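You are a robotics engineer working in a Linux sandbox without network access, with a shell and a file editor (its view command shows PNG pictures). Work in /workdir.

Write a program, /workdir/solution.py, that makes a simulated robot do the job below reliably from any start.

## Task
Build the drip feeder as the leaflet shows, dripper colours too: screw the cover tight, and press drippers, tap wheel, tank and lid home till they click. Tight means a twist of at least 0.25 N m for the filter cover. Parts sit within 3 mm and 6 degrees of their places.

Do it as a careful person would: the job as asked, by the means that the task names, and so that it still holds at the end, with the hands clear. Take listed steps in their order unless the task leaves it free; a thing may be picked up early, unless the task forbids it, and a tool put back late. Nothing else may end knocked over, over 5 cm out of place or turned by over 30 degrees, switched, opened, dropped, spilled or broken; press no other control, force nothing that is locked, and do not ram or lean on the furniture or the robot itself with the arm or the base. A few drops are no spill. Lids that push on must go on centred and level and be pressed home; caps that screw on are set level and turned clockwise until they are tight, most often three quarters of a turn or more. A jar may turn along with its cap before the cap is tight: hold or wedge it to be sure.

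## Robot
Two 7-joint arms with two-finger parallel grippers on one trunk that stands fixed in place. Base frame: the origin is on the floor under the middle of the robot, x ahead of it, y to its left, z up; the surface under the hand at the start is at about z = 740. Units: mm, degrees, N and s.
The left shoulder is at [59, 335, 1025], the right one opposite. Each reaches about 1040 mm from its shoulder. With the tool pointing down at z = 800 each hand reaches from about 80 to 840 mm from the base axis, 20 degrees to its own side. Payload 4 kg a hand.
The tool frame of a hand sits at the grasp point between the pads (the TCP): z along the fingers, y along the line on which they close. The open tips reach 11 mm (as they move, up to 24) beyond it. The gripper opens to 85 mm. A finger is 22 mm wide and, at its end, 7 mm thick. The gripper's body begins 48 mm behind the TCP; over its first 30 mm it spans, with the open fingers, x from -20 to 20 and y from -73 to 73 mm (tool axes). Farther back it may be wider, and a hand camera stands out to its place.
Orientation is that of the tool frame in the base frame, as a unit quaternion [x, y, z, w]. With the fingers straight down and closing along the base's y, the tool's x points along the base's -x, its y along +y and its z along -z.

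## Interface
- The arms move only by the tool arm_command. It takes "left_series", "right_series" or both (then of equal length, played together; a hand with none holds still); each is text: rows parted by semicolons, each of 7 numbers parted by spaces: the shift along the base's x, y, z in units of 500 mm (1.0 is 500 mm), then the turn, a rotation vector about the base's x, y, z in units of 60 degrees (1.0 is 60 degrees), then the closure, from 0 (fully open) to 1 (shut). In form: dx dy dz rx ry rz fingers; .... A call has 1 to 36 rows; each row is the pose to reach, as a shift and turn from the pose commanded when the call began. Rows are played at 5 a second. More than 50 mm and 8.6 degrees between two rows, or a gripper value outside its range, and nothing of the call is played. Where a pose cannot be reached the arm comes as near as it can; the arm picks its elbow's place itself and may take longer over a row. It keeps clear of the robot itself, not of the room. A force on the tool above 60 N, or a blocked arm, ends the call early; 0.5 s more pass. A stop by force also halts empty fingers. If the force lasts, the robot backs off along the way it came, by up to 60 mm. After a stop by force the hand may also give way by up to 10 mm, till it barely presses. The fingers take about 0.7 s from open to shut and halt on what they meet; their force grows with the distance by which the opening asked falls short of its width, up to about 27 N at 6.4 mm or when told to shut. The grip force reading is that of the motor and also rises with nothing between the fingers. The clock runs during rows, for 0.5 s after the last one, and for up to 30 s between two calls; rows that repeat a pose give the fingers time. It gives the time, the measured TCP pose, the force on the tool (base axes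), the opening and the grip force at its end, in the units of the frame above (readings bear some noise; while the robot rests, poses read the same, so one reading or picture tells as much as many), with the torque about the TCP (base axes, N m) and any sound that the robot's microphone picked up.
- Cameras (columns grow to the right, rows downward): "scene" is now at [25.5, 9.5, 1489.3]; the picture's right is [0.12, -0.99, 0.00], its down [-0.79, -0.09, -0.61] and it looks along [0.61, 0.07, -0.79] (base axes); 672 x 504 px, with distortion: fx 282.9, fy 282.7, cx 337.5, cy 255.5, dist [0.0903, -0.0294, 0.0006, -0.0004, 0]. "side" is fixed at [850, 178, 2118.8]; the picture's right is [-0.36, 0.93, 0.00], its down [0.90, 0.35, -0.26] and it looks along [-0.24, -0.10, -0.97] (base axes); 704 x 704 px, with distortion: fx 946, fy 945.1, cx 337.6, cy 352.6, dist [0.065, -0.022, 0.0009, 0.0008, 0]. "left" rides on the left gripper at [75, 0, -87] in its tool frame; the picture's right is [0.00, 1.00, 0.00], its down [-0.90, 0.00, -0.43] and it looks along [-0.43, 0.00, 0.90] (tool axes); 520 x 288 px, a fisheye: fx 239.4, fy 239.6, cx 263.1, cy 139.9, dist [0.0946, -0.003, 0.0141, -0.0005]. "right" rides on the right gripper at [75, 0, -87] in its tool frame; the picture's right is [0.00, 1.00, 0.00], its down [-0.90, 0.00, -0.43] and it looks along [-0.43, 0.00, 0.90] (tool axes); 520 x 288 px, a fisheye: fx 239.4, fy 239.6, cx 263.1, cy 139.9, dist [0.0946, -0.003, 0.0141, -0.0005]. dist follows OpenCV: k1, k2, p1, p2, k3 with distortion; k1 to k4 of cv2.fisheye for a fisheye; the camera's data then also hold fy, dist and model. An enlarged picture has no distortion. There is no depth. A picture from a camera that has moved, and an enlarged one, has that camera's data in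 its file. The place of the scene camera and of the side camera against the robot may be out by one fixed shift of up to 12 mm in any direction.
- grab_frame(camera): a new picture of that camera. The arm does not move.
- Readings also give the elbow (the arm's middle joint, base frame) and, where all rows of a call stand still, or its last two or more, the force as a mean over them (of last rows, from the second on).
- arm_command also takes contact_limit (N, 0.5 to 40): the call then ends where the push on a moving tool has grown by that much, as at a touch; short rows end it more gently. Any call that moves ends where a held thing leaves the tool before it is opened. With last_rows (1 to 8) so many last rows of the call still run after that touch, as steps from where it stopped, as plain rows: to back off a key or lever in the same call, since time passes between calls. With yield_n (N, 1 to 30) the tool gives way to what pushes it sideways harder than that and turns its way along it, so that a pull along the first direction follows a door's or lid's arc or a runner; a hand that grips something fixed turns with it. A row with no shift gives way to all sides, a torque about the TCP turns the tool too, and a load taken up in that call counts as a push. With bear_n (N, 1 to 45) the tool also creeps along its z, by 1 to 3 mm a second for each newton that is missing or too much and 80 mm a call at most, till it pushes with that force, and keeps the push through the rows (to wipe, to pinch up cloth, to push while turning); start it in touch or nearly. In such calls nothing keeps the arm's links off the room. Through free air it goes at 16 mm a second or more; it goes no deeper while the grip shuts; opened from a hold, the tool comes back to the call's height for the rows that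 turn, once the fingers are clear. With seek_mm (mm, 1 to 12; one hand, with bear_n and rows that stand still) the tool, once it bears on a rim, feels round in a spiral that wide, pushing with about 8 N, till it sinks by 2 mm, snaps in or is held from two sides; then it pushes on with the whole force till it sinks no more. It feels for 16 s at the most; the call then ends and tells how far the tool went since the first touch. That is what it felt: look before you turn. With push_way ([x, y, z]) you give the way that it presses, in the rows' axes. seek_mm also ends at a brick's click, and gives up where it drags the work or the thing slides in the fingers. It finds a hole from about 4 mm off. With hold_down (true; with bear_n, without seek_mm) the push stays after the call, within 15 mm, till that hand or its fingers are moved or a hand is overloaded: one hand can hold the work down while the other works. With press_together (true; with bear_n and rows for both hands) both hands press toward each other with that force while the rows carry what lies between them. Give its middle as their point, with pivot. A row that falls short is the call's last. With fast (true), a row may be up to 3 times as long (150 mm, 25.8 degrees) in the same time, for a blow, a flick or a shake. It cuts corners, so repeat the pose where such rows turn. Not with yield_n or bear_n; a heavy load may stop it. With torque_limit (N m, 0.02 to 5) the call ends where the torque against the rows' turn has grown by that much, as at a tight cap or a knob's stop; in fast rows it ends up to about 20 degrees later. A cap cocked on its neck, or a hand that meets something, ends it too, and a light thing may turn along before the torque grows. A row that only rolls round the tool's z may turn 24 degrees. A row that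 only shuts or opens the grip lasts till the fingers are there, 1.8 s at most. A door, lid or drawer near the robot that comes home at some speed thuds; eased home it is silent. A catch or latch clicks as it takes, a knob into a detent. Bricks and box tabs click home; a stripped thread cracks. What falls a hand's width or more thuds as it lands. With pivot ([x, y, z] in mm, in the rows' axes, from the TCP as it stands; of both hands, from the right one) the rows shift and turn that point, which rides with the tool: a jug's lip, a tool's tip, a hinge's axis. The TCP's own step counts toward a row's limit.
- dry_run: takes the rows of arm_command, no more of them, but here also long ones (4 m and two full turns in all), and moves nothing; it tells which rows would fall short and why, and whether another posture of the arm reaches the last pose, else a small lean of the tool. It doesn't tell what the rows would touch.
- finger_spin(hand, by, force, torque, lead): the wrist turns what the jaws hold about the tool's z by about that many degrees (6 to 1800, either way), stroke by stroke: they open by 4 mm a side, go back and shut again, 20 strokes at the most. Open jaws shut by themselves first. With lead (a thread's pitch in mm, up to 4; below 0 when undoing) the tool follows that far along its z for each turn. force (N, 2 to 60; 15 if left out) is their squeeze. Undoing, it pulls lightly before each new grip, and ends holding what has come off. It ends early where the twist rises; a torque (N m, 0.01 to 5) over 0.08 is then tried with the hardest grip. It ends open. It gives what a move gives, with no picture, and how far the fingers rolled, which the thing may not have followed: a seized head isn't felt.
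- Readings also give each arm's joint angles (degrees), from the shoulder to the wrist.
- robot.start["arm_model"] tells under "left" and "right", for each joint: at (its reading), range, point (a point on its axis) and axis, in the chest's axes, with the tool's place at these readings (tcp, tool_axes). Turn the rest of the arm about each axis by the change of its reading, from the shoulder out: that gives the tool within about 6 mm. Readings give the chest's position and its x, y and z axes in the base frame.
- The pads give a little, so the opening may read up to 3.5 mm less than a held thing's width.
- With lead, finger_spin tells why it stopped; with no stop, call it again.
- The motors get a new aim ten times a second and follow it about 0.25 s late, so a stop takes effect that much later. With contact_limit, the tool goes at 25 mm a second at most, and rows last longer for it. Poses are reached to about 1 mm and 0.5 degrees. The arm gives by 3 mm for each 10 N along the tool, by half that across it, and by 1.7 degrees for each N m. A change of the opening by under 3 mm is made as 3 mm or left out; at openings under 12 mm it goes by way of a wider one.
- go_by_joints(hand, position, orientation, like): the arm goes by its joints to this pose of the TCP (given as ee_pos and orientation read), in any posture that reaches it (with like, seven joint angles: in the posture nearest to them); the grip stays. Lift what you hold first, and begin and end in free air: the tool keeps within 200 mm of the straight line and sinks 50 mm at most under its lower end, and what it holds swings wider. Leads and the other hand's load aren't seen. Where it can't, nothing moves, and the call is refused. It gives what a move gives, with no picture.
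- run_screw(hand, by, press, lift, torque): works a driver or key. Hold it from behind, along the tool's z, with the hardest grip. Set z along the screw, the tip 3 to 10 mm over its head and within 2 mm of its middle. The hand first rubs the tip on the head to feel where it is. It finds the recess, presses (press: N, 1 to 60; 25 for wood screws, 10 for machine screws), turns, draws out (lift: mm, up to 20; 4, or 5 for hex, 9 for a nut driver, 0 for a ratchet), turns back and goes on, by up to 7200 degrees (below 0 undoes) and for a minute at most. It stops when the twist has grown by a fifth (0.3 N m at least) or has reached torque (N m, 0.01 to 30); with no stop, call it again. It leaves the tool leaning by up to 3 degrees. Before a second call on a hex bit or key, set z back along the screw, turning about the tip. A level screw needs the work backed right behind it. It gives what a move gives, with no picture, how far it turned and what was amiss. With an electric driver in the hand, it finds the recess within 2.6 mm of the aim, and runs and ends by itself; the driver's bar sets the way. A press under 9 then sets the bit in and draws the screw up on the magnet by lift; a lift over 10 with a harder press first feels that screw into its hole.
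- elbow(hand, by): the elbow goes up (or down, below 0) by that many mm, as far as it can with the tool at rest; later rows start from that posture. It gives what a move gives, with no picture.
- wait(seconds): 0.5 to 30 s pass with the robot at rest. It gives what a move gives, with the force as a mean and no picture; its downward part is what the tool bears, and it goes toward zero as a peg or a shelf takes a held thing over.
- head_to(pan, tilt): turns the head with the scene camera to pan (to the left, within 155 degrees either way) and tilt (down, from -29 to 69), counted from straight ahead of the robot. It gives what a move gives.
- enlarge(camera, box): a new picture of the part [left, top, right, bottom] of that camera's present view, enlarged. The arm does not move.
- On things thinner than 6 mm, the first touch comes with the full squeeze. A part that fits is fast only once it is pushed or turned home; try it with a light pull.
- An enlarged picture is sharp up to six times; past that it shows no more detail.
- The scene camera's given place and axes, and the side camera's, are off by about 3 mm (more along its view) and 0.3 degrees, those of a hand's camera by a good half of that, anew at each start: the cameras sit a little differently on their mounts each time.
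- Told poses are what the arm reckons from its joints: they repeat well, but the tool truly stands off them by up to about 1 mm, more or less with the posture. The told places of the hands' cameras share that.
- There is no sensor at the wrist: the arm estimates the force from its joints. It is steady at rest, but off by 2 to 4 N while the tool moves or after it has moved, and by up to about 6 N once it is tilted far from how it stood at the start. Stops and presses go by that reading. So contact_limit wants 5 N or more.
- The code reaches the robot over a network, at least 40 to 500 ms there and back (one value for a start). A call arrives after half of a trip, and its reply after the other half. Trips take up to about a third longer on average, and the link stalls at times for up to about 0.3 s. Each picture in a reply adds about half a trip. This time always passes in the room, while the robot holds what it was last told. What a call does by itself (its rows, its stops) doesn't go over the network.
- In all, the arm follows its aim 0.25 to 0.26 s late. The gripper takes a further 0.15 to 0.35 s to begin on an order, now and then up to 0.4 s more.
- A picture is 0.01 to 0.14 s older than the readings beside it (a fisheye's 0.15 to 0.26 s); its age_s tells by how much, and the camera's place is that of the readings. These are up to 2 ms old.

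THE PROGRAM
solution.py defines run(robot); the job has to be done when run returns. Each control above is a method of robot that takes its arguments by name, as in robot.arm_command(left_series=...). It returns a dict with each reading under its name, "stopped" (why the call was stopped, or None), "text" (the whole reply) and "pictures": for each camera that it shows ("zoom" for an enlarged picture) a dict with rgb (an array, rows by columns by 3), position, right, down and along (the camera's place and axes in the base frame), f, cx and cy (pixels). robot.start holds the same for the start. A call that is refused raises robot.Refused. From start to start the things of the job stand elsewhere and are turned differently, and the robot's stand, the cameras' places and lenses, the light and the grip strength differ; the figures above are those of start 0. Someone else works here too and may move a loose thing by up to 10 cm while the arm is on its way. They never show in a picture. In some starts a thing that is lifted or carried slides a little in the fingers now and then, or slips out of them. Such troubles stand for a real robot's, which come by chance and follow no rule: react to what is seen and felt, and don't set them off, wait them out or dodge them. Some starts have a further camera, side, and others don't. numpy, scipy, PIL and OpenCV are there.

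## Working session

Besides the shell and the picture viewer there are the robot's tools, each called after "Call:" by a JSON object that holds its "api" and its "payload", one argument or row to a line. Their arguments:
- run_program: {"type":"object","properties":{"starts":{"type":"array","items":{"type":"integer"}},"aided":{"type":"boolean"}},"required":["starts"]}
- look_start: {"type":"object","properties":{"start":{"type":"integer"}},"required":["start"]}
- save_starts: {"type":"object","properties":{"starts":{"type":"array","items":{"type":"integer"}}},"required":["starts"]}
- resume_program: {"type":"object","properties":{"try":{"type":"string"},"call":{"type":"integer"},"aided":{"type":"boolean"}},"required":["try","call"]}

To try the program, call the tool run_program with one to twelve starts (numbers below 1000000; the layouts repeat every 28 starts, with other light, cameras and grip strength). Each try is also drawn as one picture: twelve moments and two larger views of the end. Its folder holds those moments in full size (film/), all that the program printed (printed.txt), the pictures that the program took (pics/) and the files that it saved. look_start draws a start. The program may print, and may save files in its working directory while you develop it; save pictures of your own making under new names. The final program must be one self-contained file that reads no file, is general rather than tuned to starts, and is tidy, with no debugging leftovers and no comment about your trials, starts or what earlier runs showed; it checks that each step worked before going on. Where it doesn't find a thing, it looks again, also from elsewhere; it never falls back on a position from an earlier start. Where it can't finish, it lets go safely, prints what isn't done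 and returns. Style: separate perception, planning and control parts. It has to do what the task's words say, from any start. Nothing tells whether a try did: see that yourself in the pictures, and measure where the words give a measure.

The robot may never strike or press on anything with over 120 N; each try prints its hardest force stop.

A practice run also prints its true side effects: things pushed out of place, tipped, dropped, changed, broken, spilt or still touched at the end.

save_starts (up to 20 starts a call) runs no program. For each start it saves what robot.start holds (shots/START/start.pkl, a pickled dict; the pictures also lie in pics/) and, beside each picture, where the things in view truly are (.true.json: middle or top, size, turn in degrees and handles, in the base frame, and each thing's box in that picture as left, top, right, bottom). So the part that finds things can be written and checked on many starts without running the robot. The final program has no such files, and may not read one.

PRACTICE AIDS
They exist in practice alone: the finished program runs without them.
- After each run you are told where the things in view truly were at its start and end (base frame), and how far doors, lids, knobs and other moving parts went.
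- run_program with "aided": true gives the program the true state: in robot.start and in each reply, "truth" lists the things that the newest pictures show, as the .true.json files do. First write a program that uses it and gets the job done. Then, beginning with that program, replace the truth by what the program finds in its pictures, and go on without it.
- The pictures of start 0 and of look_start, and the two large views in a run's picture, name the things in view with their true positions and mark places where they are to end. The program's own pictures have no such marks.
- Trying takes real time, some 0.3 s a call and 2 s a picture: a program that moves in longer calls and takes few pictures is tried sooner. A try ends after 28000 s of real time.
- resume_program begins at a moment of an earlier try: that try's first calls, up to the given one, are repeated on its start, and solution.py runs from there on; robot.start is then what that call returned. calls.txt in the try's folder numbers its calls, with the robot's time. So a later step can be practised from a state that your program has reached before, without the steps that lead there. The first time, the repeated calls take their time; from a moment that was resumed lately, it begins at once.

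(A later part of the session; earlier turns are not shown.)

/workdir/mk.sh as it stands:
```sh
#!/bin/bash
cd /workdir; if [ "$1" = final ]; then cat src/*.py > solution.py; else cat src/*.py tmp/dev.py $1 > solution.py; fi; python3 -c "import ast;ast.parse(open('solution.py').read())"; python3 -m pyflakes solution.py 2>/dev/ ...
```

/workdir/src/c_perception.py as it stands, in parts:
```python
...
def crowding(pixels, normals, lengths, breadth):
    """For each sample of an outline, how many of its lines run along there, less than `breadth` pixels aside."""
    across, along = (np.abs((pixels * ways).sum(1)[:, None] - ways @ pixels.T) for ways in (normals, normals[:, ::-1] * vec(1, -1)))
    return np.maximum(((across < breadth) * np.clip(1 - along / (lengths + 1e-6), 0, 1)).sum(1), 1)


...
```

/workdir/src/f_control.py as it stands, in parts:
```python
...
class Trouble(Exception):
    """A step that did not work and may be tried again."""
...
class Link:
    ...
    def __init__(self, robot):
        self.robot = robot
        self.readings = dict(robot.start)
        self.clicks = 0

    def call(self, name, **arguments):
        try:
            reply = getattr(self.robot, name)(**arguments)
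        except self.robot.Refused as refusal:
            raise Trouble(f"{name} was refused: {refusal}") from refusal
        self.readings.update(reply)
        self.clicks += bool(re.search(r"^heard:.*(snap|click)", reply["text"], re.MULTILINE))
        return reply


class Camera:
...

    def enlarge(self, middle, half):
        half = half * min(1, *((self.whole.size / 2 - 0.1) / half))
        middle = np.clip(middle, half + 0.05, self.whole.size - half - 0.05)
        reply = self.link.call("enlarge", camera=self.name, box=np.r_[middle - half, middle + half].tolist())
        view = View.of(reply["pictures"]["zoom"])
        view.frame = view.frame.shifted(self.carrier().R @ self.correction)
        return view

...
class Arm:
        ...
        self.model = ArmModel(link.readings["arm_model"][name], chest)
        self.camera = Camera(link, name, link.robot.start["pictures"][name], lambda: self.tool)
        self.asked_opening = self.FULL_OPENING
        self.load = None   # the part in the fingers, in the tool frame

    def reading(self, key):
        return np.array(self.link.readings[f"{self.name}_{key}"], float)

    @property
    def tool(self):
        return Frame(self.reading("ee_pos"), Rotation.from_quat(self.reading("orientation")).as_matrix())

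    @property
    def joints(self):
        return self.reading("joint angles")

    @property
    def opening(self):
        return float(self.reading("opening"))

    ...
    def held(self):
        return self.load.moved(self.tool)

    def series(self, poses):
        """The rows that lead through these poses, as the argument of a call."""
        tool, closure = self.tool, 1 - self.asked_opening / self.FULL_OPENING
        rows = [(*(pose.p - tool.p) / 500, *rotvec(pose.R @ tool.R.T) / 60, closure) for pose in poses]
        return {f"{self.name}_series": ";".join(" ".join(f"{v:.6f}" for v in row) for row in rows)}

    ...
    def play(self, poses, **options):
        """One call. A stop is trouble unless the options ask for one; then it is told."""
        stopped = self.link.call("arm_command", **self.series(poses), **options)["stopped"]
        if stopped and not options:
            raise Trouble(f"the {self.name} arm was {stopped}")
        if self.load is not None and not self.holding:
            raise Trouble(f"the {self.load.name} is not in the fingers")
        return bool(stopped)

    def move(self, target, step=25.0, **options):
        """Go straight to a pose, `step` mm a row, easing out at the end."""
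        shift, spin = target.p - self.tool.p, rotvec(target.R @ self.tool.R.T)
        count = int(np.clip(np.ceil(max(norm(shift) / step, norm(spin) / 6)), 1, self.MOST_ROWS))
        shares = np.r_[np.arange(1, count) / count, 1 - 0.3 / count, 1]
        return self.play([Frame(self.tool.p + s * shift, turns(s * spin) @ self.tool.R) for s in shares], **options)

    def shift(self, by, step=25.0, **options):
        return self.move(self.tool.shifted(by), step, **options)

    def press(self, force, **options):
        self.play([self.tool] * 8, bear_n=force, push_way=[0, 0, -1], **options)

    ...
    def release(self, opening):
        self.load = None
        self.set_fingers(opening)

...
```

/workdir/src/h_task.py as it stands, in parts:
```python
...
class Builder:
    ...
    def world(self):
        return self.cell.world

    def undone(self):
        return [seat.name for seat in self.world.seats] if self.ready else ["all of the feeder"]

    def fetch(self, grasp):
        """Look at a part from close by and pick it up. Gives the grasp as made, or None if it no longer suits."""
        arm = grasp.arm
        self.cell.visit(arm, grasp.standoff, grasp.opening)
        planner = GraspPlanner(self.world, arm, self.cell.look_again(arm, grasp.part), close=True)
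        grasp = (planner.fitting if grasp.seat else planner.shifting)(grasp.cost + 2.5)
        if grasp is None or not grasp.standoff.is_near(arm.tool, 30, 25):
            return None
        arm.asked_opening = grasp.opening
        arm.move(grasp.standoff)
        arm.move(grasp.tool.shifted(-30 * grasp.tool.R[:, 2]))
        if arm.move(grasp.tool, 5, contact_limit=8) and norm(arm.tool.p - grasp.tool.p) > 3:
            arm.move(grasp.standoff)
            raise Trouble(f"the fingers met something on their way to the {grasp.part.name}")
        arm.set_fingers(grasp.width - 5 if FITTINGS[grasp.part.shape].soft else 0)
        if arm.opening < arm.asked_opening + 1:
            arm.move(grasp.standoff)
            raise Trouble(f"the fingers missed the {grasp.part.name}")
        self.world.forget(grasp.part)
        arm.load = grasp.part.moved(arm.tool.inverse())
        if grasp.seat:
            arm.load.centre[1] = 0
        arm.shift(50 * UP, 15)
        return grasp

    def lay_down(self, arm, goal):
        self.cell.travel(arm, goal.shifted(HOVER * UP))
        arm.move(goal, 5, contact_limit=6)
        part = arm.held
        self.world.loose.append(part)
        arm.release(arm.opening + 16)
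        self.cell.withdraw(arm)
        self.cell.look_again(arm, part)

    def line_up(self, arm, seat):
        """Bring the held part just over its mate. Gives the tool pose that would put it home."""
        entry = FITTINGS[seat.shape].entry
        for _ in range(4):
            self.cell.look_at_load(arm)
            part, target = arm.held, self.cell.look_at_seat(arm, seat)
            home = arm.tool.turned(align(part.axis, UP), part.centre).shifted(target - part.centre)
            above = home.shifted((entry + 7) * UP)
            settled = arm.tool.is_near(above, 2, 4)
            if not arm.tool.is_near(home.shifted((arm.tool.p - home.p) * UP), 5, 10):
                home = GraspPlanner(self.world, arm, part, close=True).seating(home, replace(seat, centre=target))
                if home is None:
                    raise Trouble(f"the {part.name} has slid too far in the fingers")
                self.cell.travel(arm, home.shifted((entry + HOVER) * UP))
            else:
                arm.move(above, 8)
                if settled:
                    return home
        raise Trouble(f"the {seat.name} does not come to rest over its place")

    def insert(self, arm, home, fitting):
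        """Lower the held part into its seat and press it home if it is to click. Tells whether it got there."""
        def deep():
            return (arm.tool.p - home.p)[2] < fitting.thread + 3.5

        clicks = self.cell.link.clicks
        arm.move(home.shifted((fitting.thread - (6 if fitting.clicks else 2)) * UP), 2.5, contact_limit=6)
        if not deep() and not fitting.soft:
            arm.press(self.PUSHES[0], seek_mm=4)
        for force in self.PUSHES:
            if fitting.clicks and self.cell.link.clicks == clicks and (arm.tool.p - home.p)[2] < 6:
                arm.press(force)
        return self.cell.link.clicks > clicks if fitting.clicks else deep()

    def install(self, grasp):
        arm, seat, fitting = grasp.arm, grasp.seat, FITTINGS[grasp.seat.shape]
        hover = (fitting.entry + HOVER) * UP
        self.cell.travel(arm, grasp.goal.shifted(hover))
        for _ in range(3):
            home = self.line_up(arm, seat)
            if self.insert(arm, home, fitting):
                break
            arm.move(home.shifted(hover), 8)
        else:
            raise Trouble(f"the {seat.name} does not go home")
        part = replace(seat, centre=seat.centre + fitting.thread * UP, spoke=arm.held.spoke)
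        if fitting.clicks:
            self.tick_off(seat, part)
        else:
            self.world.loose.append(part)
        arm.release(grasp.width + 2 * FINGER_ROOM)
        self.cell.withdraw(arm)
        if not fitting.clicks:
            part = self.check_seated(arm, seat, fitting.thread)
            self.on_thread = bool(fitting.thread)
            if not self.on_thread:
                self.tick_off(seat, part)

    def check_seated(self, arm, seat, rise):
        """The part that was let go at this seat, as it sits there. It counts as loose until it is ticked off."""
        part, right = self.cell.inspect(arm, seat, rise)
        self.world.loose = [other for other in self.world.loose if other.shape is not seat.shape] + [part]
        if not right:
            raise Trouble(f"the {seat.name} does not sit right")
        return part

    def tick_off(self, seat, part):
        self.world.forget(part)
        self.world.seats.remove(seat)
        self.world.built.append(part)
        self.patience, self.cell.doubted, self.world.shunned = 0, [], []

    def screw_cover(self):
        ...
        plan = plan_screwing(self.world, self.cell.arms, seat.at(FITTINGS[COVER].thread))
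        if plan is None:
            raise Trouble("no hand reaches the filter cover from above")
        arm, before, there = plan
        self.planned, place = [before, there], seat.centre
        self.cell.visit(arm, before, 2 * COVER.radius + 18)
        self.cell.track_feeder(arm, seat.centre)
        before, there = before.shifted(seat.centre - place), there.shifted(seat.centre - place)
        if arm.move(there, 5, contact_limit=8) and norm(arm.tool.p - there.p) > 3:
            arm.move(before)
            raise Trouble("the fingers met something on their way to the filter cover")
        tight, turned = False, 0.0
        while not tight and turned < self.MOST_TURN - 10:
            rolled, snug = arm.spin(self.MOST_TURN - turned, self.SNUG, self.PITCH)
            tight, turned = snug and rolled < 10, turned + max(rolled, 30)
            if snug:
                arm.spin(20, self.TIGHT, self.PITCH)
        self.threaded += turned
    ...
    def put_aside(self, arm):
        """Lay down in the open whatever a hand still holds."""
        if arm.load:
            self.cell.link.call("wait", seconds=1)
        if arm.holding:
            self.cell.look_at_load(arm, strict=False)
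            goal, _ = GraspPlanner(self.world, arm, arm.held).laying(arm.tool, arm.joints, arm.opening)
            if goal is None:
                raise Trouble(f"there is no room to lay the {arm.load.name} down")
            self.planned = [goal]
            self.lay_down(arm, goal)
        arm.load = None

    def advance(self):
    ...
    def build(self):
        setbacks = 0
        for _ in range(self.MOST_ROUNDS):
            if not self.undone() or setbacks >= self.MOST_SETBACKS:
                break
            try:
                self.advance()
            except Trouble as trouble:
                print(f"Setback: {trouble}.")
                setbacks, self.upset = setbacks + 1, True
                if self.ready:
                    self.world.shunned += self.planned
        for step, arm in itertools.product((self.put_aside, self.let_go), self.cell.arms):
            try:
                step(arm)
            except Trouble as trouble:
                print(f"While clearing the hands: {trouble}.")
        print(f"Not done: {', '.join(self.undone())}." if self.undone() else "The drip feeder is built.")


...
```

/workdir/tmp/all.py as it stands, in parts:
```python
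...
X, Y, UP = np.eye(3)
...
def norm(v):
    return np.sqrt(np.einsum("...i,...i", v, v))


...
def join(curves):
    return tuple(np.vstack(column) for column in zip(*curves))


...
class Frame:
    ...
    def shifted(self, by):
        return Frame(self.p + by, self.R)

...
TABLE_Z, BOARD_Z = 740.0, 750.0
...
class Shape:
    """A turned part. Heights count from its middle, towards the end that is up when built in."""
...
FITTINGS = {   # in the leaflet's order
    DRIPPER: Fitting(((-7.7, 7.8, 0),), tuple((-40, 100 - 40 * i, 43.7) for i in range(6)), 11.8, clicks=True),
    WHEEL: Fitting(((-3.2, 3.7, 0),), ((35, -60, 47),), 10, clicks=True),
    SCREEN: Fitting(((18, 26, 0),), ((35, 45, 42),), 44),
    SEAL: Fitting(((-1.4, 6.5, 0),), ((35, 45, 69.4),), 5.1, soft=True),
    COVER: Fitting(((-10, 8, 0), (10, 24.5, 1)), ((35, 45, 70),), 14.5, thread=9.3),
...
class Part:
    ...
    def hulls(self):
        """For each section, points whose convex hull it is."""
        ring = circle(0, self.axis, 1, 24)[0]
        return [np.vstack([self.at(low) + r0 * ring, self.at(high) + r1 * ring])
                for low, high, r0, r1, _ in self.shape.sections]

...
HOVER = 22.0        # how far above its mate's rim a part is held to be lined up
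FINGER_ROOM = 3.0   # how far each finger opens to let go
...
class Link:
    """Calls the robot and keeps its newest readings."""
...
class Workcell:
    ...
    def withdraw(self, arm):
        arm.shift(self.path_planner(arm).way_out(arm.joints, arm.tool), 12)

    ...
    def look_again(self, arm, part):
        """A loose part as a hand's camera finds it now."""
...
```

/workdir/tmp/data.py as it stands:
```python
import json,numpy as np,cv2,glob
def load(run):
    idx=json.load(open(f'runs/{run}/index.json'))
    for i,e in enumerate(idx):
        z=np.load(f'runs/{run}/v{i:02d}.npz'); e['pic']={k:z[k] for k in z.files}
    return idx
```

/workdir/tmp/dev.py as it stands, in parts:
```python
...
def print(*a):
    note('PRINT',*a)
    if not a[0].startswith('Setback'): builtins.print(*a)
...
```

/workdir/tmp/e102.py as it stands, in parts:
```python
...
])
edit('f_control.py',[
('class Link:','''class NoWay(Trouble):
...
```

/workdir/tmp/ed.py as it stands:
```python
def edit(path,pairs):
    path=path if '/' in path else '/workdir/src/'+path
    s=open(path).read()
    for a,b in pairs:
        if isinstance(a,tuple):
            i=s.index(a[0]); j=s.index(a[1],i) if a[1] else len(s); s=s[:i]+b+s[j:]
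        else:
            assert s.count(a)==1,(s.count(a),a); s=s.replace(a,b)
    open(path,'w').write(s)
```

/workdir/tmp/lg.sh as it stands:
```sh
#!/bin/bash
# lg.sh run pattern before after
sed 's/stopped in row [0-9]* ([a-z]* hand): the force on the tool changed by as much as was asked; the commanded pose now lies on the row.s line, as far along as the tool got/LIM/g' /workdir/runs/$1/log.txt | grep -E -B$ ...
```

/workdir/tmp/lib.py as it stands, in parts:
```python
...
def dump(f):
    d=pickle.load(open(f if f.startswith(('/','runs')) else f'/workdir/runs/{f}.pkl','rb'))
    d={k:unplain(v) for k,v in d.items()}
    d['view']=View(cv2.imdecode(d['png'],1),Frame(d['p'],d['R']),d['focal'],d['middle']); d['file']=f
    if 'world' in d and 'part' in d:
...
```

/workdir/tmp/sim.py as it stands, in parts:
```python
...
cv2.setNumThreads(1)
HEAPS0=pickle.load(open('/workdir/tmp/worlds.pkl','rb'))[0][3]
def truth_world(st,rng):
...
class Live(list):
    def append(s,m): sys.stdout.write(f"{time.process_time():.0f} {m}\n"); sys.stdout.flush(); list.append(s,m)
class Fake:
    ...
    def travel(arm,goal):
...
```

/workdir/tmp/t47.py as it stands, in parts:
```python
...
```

```bash
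cd /workdir; export OMP_NUM_THREADS=1 OPENBLAS_NUM_THREADS=1; (python3 tmp/t47.py 0 4 '01[6-9]_*' > tmp/o0.txt & python3 tmp/t47.py 1 4 '01[6-9]_*' > tmp/o1.txt; wait); cat tmp/o0.txt tmp/o1.txt | sort
```

```text
142 median 1.38 time 1.32
143 median 1.3 time 1.39
BAD 018_start1/d049 tap wheel [ 1.2  2.9 -0.3] 0 0.7
BAD 018_start18/d069 orange seal [176.9 581.4   9.3] 50 0.21
BAD 018_start18/d070 orange seal [152.2 567.7  -0.6] 72 0.1
BAD 018_start6/d076 orange seal [160.2 501.5  -1.4] 60 0.27
BAD 018_start6/d077 orange seal [128.  485.4  -7.5] 16 0.2
BAD 019_start0/d216 tank lid [-1.5 -3.5  0.1] 0 0.64
BAD 019_start12/d173 filter cover [  65.2 -298.2    8.6] -43 0.37
BAD 019_start12/d184 filter cover [ 374.  -217.9  694.7] 31 0.36
BAD 019_start12/d185 filter cover [ 378.3 -218.1  694. ] 0 0.45
BAD 019_start4/d134 tank lid [-8.7 -6.8 12.2] -114 0.65
BAD 019_start4/d137 tank lid [-1.1  5.  18.9] 57 0.13
BAD 019_start7/d122 tank lid [ 2.4 -1.7 14.3] -74 0.48
```

```bash
cd /workdir; grep -l "pop" runs/*/log.txt; tmp/lg.sh 019_start4 "pop" 14 6 230; cat runs/019_start4/printed.txt | head; ls runs/019_start4 | grep -v "^d[0-9]"
```

```text
runs/019_start4/log.txt
  #221 t554 r 31 p [521.2 -32.7 860.1] F [-2.1  0.4  0.6] Tz -0.32 o 20.4 g 44.1
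  #223 t556 r 5 p [527.3 -25.6 839.9] F [-1.5  0.9  0.3] Tz -0.16 o 20.4 g 43.4
 d31 held slid [ 1.3 -0.9  0.1] swung [ 0.1 -0.8  0.2] s 0.85 err [-1.5  1.1  0.6] tilt 0/1
 d32 mate (array([-0.5, -0.6,  0.6]), 0.0) hit 912 sup 0.81
 d33 mate (array([ 0.1, -0.5, -0. ]), -0.0) hit 244 sup 0.81
  #227 t560 r 4 p [528.6 -27.9 824.1] F [-2.3  0.7 -0.3] Tz -0.22 o 20.4 g 44.0
 d34 held slid [-0.4  0.   0.1] swung [ 0.  -0.1  0. ] s 0.86 err [-1.2  0.9 -0.2] tilt 1/0
 d35 mate (array([0.2, 0.5, 0.3]), 0.0) hit 946 sup 0.81
 d36 mate (array([ 0.2, -0.5,  0.1]), -0.0) hit 287 sup 0.78
  #231 t563 r 2 p [528.6 -28.  824.2] F [-2.   0.9  0.7] Tz -0.22 o 20.4 g 44.3
  #232 t566 r 11 contact_limit=6 p [528.7 -27.4 806.3] F [-1.5  1.9  2.2] Tz -0.03 o 20.4 g 44.0 STOP LIM LIM
  #233 t568 r 8 bear_n=12 push_way=[0, 0, -1] p [529.1 -27.4 805.8] F [-3.2  0.4 11.6] Tz 0.03 o 20.4 g 44.2
  #234 t570 r 8 bear_n=18 push_way=[0, 0, -1] p [529.3 -27.6 805.3] F [-4.4 -1.5 18.1] Tz 0.04 o 20.4 g 43.5 heard: snap
 inserted True [ 0.3  0.1 -0.2]
  #235 t573 r 3 p [529.6 -27.7 806. ] F [-2.2  0.7  0.1] Tz -0.22 o 26.9 g 0.1 heard: pop
  #236 t575 r 6 p [546.1 -56.8 845. ] F [-1.1  1.9 -1.7] Tz -0.28 o 26.9 g 0.1
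== green dripper SHIFT right c2.4 at [ 533.1 -289.9  760.2] ax [-0.2  1.  -0. ] mid [-0.   0.1 17.7] open 48.97 z [ 0.  0. -1.] gz [ 0.  0. -1.] 8.1s
  #238 t587 r 14 p [ 532.7 -289.6  848. ] F [ 1.1  1.2 -0.4] Tz -0.32 o 48.7 g 0.0
 d37 again green dripper moved [ 2.5  1.5 -0.3] ax [0.24, 0.97, -0.0] s 0.77 err [-0.4  0.5 -0.2] tilt 90/90
  #240 t591 r 3 p [ 532.4 -288.4  860.7] F [ 0.2  1.4 -2.2] Tz -0.31 o 30.8 g 0.1
  #241 t592 r 3 p [ 531.3 -286.8  819.4] F [-0.2  0.9  0.6] Tz -0.05 o 30.8 g 0.0
The drip feeder is built.
calls.txt
film
film.png
log.txt
pics
printed.txt
solution.py
```

```bash
cd /workdir; export OMP_NUM_THREADS=1 OPENBLAS_NUM_THREADS=1; cat > tmp/t58.py <<'E'
from lib import *
last=None
for i in list(range(30,60,3))+[70,100,130]:
    d=dump(f'019_start4/d{i:03d}')
    T=[(t['name'][0],t['centre'],t['tilt']) for t in d['truth'] if 'dripper' in t['name'] and t['centre'][2]>785]
    print(i,d['tag'],T)
E
python3 tmp/t58.py; grep -h -o "heard: .*" runs/01[6-9]*/log.txt | cut -c1-30 | sort | uniq -c; grep -n "pop" -B3 -A3 runs/019_start4/calls.txt | cut -c1-300; tmp/lg.sh 019_start4 "== red dripper fit right c7" 0 14 200
```

```text
30 again [('r', [518.0, 110.0, 794.0], 0), ('g', [518.0, 70.0, 794.0], 0), ('b', [518.0, 30.0, 794.0], 0)]
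33 mate [('r', [518.0, 110.0, 794.0], 0), ('g', [518.0, 70.0, 794.0], 0), ('b', [518.0, 30.0, 794.0], 0), ('r', [517.0, -8.0, 828.0], 0)]
36 mate [('r', [518.0, 110.0, 794.0], 0), ('g', [518.0, 70.0, 794.0], 0), ('b', [518.0, 30.0, 794.0], 0), ('r', [518.0, -10.0, 813.0], 1)]
39 again [('r', [518.0, 110.0, 794.0], 0), ('g', [518.0, 70.0, 794.0], 0), ('b', [518.0, 30.0, 794.0], 0), ('r', [518.0, -10.0, 795.0], 0)]
42 mate [('r', [518.0, 110.0, 794.0], 0), ('g', [518.0, 70.0, 794.0], 0), ('b', [518.0, 30.0, 794.0], 0), ('r', [518.0, -10.0, 795.0], 0), ('g', [518.0, -90.0, 828.0], 0)]
45 mate [('r', [518.0, 110.0, 794.0], 0), ('g', [518.0, 70.0, 794.0], 0), ('b', [518.0, 30.0, 794.0], 0), ('r', [518.0, -10.0, 795.0], 0), ('g', [518.0, -90.0, 813.0], 1)]
48 again [('r', [518.0, 110.0, 794.0], 0), ('g', [518.0, 70.0, 794.0], 0), ('b', [518.0, 30.0, 794.0], 0), ('r', [518.0, -10.0, 795.0], 0), ('g', [518.0, -90.0, 794.0], 0)]
51 mate [('r', [518.0, 110.0, 794.0], 0), ('g', [518.0, 70.0, 794.0], 0), ('b', [518.0, 30.0, 794.0], 0), ('r', [518.0, -10.0, 795.0], 0), ('b', [517.0, -49.0, 829.0], 0), ('g', [518.0, -90.0, 794.0], 0)]
54 mate [('r', [518.0, 110.0, 794.0], 0), ('g', [518.0, 70.0, 794.0], 0), ('b', [518.0, 30.0, 794.0], 0), ('r', [518.0, -10.0, 795.0], 0), ('b', [519.0, -50.0, 814.0], 1), ('g', [518.0, -90.0, 794.0], 0)]
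57 mate [('r', [518.0, 110.0, 794.0], 0), ('g', [518.0, 70.0, 794.0], 0), ('b', [518.0, 30.0, 794.0], 0), ('r', [518.0, -10.0, 795.0], 0), ('b', [518.0, -50.0, 794.0], 0), ('g', [518.0, -90.0, 794.0], 0)]
70 mate [('r', [518.0, 110.0, 794.0], 0), ('g', [518.0, 70.0, 794.0], 0), ('b', [518.0, 30.0, 794.0], 0), ('r', [518.0, -10.0, 795.0], 0), ('b', [518.0, -50.0, 794.0], 0), ('g', [518.0, -90.0, 794.0], 0)]
100 again [('r', [518.0, 111.0, 794.0], 0), ('g', [518.0, 71.0, 794.0], 0), ('b', [518.0, 31.0, 794.0], 0), ('r', [519.0, -9.0, 795.0], 0), ('b', [518.0, -49.0, 794.0], 0), ('g', [519.0, -89.0, 794.0], 0)]
130 mate [('r', [513.0, 112.0, 794.0], 0), ('g', [514.0, 72.0, 794.0], 0), ('b', [515.0, 32.0, 794.0], 0), ('r', [517.0, -8.0, 795.0], 0), ('b', [518.0, -48.0, 794.0], 0), ('g', [519.0, -88.0, 794.0], 0)]
      1 heard: pop
    175 heard: snap
      2 heard: snap stopped in row 10 
      2 heard: snap stopped in row 8 (
     18 heard: thud
      1 heard: thud stopped in row 18 
      1 heard: thud stopped in row 32 
```

```bash
cd /workdir; sed -n '232,238p' runs/019_start4/calls.txt | cut -c1-260; tmp/lg.sh 019_start4 "#221 " 12 0 200; python3 - <<'E'
import re,glob,numpy as np
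R=[]
for f in glob.glob('runs/01[6-9]*/log.txt'):
    L=open(f).read().split('\n'); name=None
    for i,l in enumerate(L):
        if l.startswith('== '): name=l.split()[2]; m=re.search(r'gz \[(.*?)\]',l); gz=m and float(m[1].split()[2])
        if 'heard: snap' in l and L[i+1].startswith(' inserted True'):
            g=lambda s,k:np.array(re.search(k+r' \[(.*?)\]',s)[1].split(),float)
            R.append((name,gz,*(g(L[i+2],' p')-g(l,' p')),*g(l,' F'),'bear' in l,'pop' in L[i+2]))
np.set_printoptions(precision=1,suppress=True,linewidth=150)
for n in sorted({r[0] for r in R}):
    A=np.array([r[1:] for r in R if r[0]==n],float); print(n,len(A),'mean',A.mean(0),'\n   min',A.min(0),'max',A.max(0))
A=np.array([r[1:] for r in R if r[0]=='dripper'],float); print(A[np.argsort(-A[:,3])[:8]])
E
```

```text
232 565.7 s arm_command
233 568.1 s arm_command
234 570.5 s arm_command
235 573.1 s arm_command
236 575.2 s arm_command
237 583.6 s dry_run
238 587.2 s arm_command
 inserted True [-0.2 -0.2 -0.4]
  #208 t522 r 3 p [507.5  12.4 804.6] F [-0.5  0.9 -0.5] Tz -0.22 o 26.0 g 0.0
  #209 t524 r 7 p [489.4 -20.9 840.2] F [-1.3  1.1 -2.6] Tz -0.56 o 26.0 g 0.1
== red dripper fit right c8.4 at [ 436.  -115.5  750.1] ax [ 0.9  0.  -0.4] mid [-3.5  0.  23.8] open 36.5 z [ 0.   0.4 -0.9] gz [-0.5  0.8 -0.4] 2.6s
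  #211 t533 r 23 p [ 451.9 -118.   835.5] F [-1.1  2.4 -1.2] Tz -0.3 o 36.1 g 0.1
  #213 t536 r 11 p [ 435.5 -157.7  834.4] F [ 0.1  3.1 -0.3] Tz -0.14 o 36.1 g 0.0
 d30 again red dripper moved [ 2.7  2.6 -0.1] ax [0.35, -0.94, -0.0] s 0.78 err [0.7 2.1 0.1] tilt 90/90
  #215 t539 r 3 p [ 426.1 -160.9  829.3] F [0.1 2.  0.5] Tz -0.11 o 30.0 g 0.1
  #216 t540 r 3 p [ 431.8 -140.9  795.7] F [-1.5  0.4  1.2] Tz -0.14 o 30.0 g 0.1
  #217 t543 r 8 contact_limit=8 p [ 435.7 -128.4  771.3] F [-2.4 -3.7  5.5] Tz -0.07 o 30.5 g 0.7
  #218 t545 r 3 p [ 436.6 -127.1  770.3] F [-2.3 -0.7  3. ] Tz -0.27 o 20.4 g 44.3
  #219 t546 r 5 p [ 436.3 -127.5  819.5] F [ 0.1  0.8 -2.1] Tz -0.15 o 20.4 g 43.6
  #221 t554 r 31 p [521.2 -32.7 860.1] F [-2.1  0.4  0.6] Tz -0.32 o 20.4 g 44.1
dripper 123 mean [-0.4  0.  -0.  -0.  -3.5 -1.3 17.2  1.   0. ] 
   min [ -1.   -0.2  -0.3  -0.5 -15.4  -8.9  11.    1.    0. ] max [-0.2  1.   0.2  0.7  2.3  7.1 24.9  1.   1. ]
lid 18 mean [-1.   0.1  0.  -0.  -1.9  0.8 12.5  1.   0. ] 
   min [-1.  -0.2 -0.2 -0.2 -5.3 -5.8  0.3  1.   0. ] max [-0.9  1.3  0.2  0.1  6.8  5.6 18.   1.   0. ]
tank 18 mean [-0.6  0.2 -0.  -0.  -4.7  3.4 23.1  1.   0. ] 
   min [ -0.9  -0.2  -0.4  -0.3 -10.1  -5.8  16.9   1.    0. ] max [-0.1  1.   0.4  0.1  2.1  8.3 25.5  1.   0. ]
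wheel 20 mean [-0.9  0.  -0.   0.1 -3.8 -1.4 10.8  0.9  0. ] 
   min [-1.  -0.2 -0.2 -0.1 -8.8 -5.8 -1.6  0.   0. ] max [-0.7  0.5  0.5  0.9  0.1  7.  18.2  1.   0. ]
[[ -0.4   0.3  -0.1   0.7  -4.4  -1.5  18.1   1.    1. ]
 [ -0.2   1.    0.    0.2 -15.4   4.2  19.    1.    0. ]
 [ -0.2   0.    0.    0.1  -1.3  -4.4  13.3   1.    0. ]
 [ -0.7   0.    0.    0.1  -4.9  -2.9  18.2   1.    0. ]
 [ -0.4   0.   -0.1   0.1  -0.3  -2.2  17.3   1.    0. ]
 [ -0.4  -0.1   0.    0.1  -5.8  -1.4  17.1   1.    0. ]
 [ -1.    0.1   0.1   0.1  -2.6   0.6  12.4   1.    0. ]
 [ -0.7   0.    0.    0.1  -3.    3.3  17.5   1.    0. ]]
```

```bash
cd /workdir; export OMP_NUM_THREADS=1 OPENBLAS_NUM_THREADS=1; cat > tmp/e112.py <<'E'
import sys; sys.path.insert(0,'/workdir/tmp')
from ed import edit
edit('f_control.py',[
('''        self.clicks = 0
''','''        self.clicks = 0   # how often a part was heard to snap in
        self.pops = 0     # and to spring out again
'''),
('''        self.clicks += bool(re.search(r"^heard:.*(snap|click)", reply["text"], re.MULTILINE))
        return reply
''','''        sounds = " ".join(re.findall(r"^heard:(.*)", reply["text"], re.MULTILINE))
        self.clicks += len(re.findall("snap|click", sounds))
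        self.pops += sounds.count("pop")
        return reply

    @property
    def latched(self):
        """How many parts are snapped in, by what was heard."""
        return self.clicks - self.pops
'''),
('''    def enlarge(self, middle, half):''','''    def sees(self, points):
        pixels = self.pixels(points)
        return ((pixels > 0) & (pixels < self.whole.size)).all()

    def enlarge(self, middle, half):'''),
('''    @property
    def holding(self):
        return self.load is not None and self.opening > self.asked_opening + 1
''','''    @property
    def gripping(self):
        return self.opening > self.asked_opening + 1
'''),
(('''        """One call. A stop''','''    def move('''),'''        """One call. A stop is trouble unless the options ask for one; then it is told.

        Fingers that lose their load open at once, so that they seize nothing else.
        """
        load, opening = self.load, self.opening
        stopped = self.link.call("arm_command", **self.series(poses), **options)["stopped"] or ""
        if load and ("left the tool" in stopped or not self.gripping):
            self.release(opening + 2 * FINGER_ROOM)
            raise Trouble(f"the {load.name} has slipped out of the fingers")
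        if stopped and not options:
            raise Trouble(f"the {self.name} arm was {stopped}")
        return bool(stopped)

'''),
('''    def shift(self, by''','''    def feel_to(self, target, step=5.0):
        """Go straight to a pose, but stop at a touch. Tells whether the hand got there."""
        return not self.move(target, step, contact_limit=8) or norm(self.tool.p - target.p) < 3

    def shift(self, by'''),
])
edit('h_task.py',[
('''        if arm.move(grasp.tool, 5, contact_limit=8) and norm(arm.tool.p - grasp.tool.p) > 3:
''','''        if not arm.feel_to(grasp.tool):
'''),
('''        if arm.move(there, 5, contact_limit=8) and norm(arm.tool.p - there.p) > 3:
''','''        if not arm.feel_to(there):
'''),
('''        if arm.opening < arm.asked_opening + 1:
''','''        if not arm.gripping:
'''),
('''        self.cell.look_again(arm, part)

''','''        if arm.camera.sees(np.vstack(part.hulls())):
            self.cell.look_again(arm, part)

'''),
('''            else:
                arm.move(above, 8)
                if settled:
                    return home
''','''            elif not arm.feel_to(above, 8):
                arm.shift(HOVER * UP)
                raise Trouble(f"the {part.name} meets something over its place")
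            elif settled:
                return home
'''),
(('''    def insert(self''','''    def check_seated'''),'''    def insert(self, arm, home, fitting):
        """Lower the held part into its seat and press it home if it is to click. Tells whether it got there."""
        def gap():
            return (arm.tool.p - home.p)[2] - fitting.thread

        link, latched = self.cell.link, self.cell.link.latched
        arm.move(home.shifted((fitting.thread - (6 if fitting.clicks else 2)) * UP), 2.5, contact_limit=6)
        if gap() > 3.5 and not fitting.soft:
            arm.press(self.PUSHES[0], seek_mm=4)
        if not fitting.clicks:
            return gap() < 3.5
        for force in self.PUSHES:
            if gap() < 6:
                self.press_till_quiet(arm, force)
            if link.latched > latched:
                return True
        return False

    def press_till_quiet(self, arm, force):
        """After a click at the very end of a push the arm springs back and may undo it, so the push is repeated."""
        for _ in range(3):
            clicks = self.cell.link.clicks
            arm.press(force)
            if self.cell.link.clicks == clicks:
                return

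    def install(self, grasp):
        arm, seat, fitting = grasp.arm, grasp.seat, FITTINGS[grasp.seat.shape]
        hover = (fitting.entry + HOVER) * UP
        self.cell.travel(arm, grasp.goal.shifted(hover))
        for _ in range(3):
            home = self.line_up(arm, seat)
            if self.insert(arm, home, fitting):
                break
            arm.move(home.shifted(hover), 8)
        else:
            raise Trouble(f"the {seat.name} does not go home")
        part, pops = replace(seat, centre=seat.centre + fitting.thread * UP, spoke=arm.held.spoke), self.cell.link.pops
        self.world.loose.append(part)
        arm.release(grasp.width + 2 * FINGER_ROOM)
        if fitting.clicks and self.cell.link.pops == pops:
            self.tick_off(seat, part)
        self.cell.withdraw(arm)
        if not fitting.clicks:
            part = self.check_seated(arm, seat, fitting.thread)
            self.on_thread = bool(fitting.thread)
            if not self.on_thread:
                self.tick_off(seat, part)

'''),
('''        if arm.load:
            self.cell.link.call("wait", seconds=1)
        if arm.holding:
''','''        if arm.load:
'''),
('''            self.lay_down(arm, goal)
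        arm.load = None
''','''            self.lay_down(arm, goal)
'''),
('''        if arm.holding:
            arm.shift((TABLE_Z''','''        if arm.load:
            arm.shift((TABLE_Z'''),
('''            self.cell.withdraw(arm)
        arm.load = None
''','''            self.cell.withdraw(arm)
'''),
('''        return [seat.name for seat in self.world.seats] if self.ready else ["all of the feeder"]
''','''        return [seat.name for seat in self.world.seats] if self.ready else ["all of the feeder"]

    def report(self):
        if self.undone():
            return f"Not done: {', '.join(self.undone())}."
        if self.cell.link.latched < sum(FITTINGS[part.shape].clicks for part in self.world.built):
            return "Not done: all parts are in their places, but one was heard to spring out of its catch."
        return "The drip feeder is built."
'''),
('''        print(f"Not done: {', '.join(self.undone())}." if self.undone() else "The drip feeder is built.")
''','''        print(self.report())
'''),
])
E
python3 tmp/e112.py; grep -n "holding" src/*.py tmp/sim.py tmp/dev.py; cat tmp/sim.py
```

```text
# offline kinematic sim: python3 tmp/sim.py seed start...
from lib import *
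from multiprocessing import Pool
import traceback
cv2.setNumThreads(1)
HEAPS0=pickle.load(open('/workdir/tmp/worlds.pkl','rb'))[0][3]
def truth_world(st,rng):
    T=truth0(st); g=lambda n:[t for t in T if t['name']==n]
    fr=lambda t,z,dx=0: Frame(vec(t['centre'][0]+dx,t['centre'][1],z),turn(UP,t['yaw']+90.))
    w=World(table_of(vec(*g('plywood board')[0]['centre'])),Board(fr(g('plywood board')[0],750)),Feeder(fr(g('feeder base')[0],750)),Leaflet(fr(g('drip feeder leaflet')[0],740,-96) if g('drip feeder leaflet') else fr(g('plywood board')[0],740,174)))
    d=w.board.centre[:2]-(590,60)
    w.heaps=[Heap(h.origin+d,h.cell,h.outline_distance) for h in HEAPS0]
    for t in T:
        n=t['name']; sh=DRIPPER if 'dripper' in n else SH.get(n)
        if sh is None: continue
        opts=[Part(sh,COLOURS.get(sh) or n.split()[0],vec(*t['centre']),turn(UP,t['yaw']+90.*k)@turn(Y,float(t['tilt']))@UP) for k in rng.permutation(4)]
        def pen(p):
            pts=np.vstack(p.hulls()) if p.axis[2]<.97 else p.footing()
            return round(max(0,-1-min(s.distance(pts).min() for s in w.floors()+solids_of(w.loose))))
        w.loose.append(min(opts,key=pen))
    cols=['red','green','blue','red','blue','green']
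    w.seats=[Part(s,COLOURS.get(s) or cols[i],w.feeder.frame.to_world(pl),UP) for s,f in FITTINGS.items() for i,pl in enumerate(f.places)]
    return w
LIVE=False
class Live(list):
    def append(s,m): sys.stdout.write(f"{time.process_time():.0f} {m}\n"); sys.stdout.flush(); list.append(s,m)
class Fake:
    class Refused(Exception): pass
    def __init__(s,st):
        s.start=pickle.load(open(f'/workdir/shots/{st}/start.pkl','rb')); s.r={k:v for k,v in s.start.items() if k.startswith(('left','right'))}
        s.short=0; s.rows=0
    def go(s,k,real):
        for h in('left','right'):
            if h+'_series' not in k: continue
            arm=s.arms[h]; rows=np.array([r.split() for r in k[h+'_series'].split(';')],float); t=arm.tool; q=arm.joints; ok=True
            assert len(rows)<=36
            prev=t
            for r in rows:
                f=Frame(t.p+r[:3]*500,turns(r[3:6]*60)@t.R)
                assert norm(f.p-prev.p)<=50 and turn_between(f.R,prev.R)<=8.6,(norm(f.p-prev.p),turn_between(f.R,prev.R)); prev=f
                n=arm.model.follow(q,f)
                if n is None: ok=False
                else: q,last=n,f
            if real:
                s.rows+=len(rows)
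                if not ok: s.short+=1; s.log.append(f'SHORT in {[f.name for f in traceback.extract_stack()][-6:-4]} {q.round().astype(int)} {norm(f.p-arm.model.pose(q).p):.0f}')
                f=arm.model.pose(q); o=85.2*(1-rows[-1,6])
                s.r.update({h+'_ee_pos':f.p,h+'_orientation':Rotation.from_matrix(f.R).as_quat(),h+'_joint angles':q,h+'_opening':max(o,s.width if o<s.width-1 and (arm.load or s.closing) else 0)})
            return dict(s.r,stopped=None,text='' if ok else 'fall short')
    def arm_command(s,**k): return s.go(k,True)
    def wait(s,**k): return dict(text='')
    def dry_run(s,**k): return s.go(k,False)
def sim(a):
    seed,st=a; rng=np.random.default_rng(seed*100+st); t0=time.process_time()
    R=Fake(st); log=R.log=Live() if LIVE else []; R.width=0; R.closing=False
    B=Builder(R); C=B.cell; R.arms={a.name:a for a in C.arms}; W=truth_world(st,rng)
    def gb(): C.world=W; C.make_room()
    C.get_bearings=gb; C.survey=C.make_room; C.sweep=lambda:None
    def la(arm,part):
        C.world.forget(part); p=replace(part)
        if part.centre[2]<775 and W.floor_under(part.centre[None],0)[0]==740 and not R.closing_ok:
            up=not part.shape.long and part.axis[2]>.42
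            p=replace(p,axis=UP.copy() if up else unit(p.axis*(1-UP)) if p.axis[2]>-.8 else p.axis); p.centre=p.centre-UP*(np.vstack(p.hulls())[:,2].min()-740)
        C.world.loose.append(p); return p
    C.look_again=la; C.look_at_load=lambda arm,strict=1:None; C.look_at_seat=lambda arm,seat:seat.centre; C.track_feeder=lambda *a:None
    def insp(arm,seat,rise): C.travel(arm,plan_inspection(W,arm,seat.at(seat.shape.half+rise))); return replace(seat,centre=seat.at(rise)),True
    C.inspect=insp
    def ins(arm,home,f): arm.move(home.shifted(f.thread*UP),2.5); return True
    B.insert=ins
    Arm.spin=lambda s,d,t,p:(1090*(d==1700),True)
    fe=B.fetch
    def fetch(g):
        R.width=g.width; R.closing=True; R.closing_ok=True
        log.append(f"{g.part.name[:6]}{'' if g.seat else '~'}{g.arm.name[0].upper()}{g.cost:.0f}")
        try: return fe(g)
        finally: R.closing=False; R.closing_ok=False
    B.fetch=fetch
    if not hasattr(PathPlanner,'_wp'): PathPlanner._wp=PathPlanner.waypoints
    def wp(s,*a): log.append('(via)'); return PathPlanner._wp(s,*a)
    PathPlanner.waypoints=wp
    tr=C.travel
    def travel(arm,goal):
        state=(st,arm.name,arm.joints,arm.tool,goal,C.path_planner(arm))
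        try: tr(arm,goal)
        except Trouble: pickle.dump(state,open(f'/workdir/tmp/fail_{seed}_{st}.pkl','wb')); raise
    C.travel=travel
    globals()['print']=lambda m:log.append('['+m+']')
    try: B.build()
    except Exception: log.append(traceback.format_exc())
    return f"{st:2d} {time.process_time()-t0:.0f}s rows {R.rows} "+' '.join(log).replace('Setback: ','').replace('[The drip feeder is built.]','OK')
if __name__=='__main__':
    for r in Pool(2).imap_unordered(sim,[(int(sys.argv[1]),int(s)) for s in sys.argv[2:] or range(28)]): sys.stdout.write(r[:900]+'\n'); sys.stdout.flush()
```

```bash
cd /workdir; export OMP_NUM_THREADS=1 OPENBLAS_NUM_THREADS=1
timeout 500 python3 tmp/sim.py 1 0 16 | cut -c1-400; ./mk.sh tmp/flip.py; echo built
```

```text
16 62s rows 1387 blue dR1 red drR4 (via) green R5 (via) green R5 blue dR6 red dr~L4 red drL4 tap whR1 filterL3 orangeR5 filterL1 feed tL2 tank lL1 (via) (via)
Not done: all parts are in their places, but one was heard to spring out of its catch.
 0 69s rows 1373 green R5 red drR6 green R6 blue dR6 red dr~R1 red drL5 (via) blue d~L4 blue dL4 tap whR1 filterL3 orangeL3 filterL0 feed tL2 tank lL2
built
```

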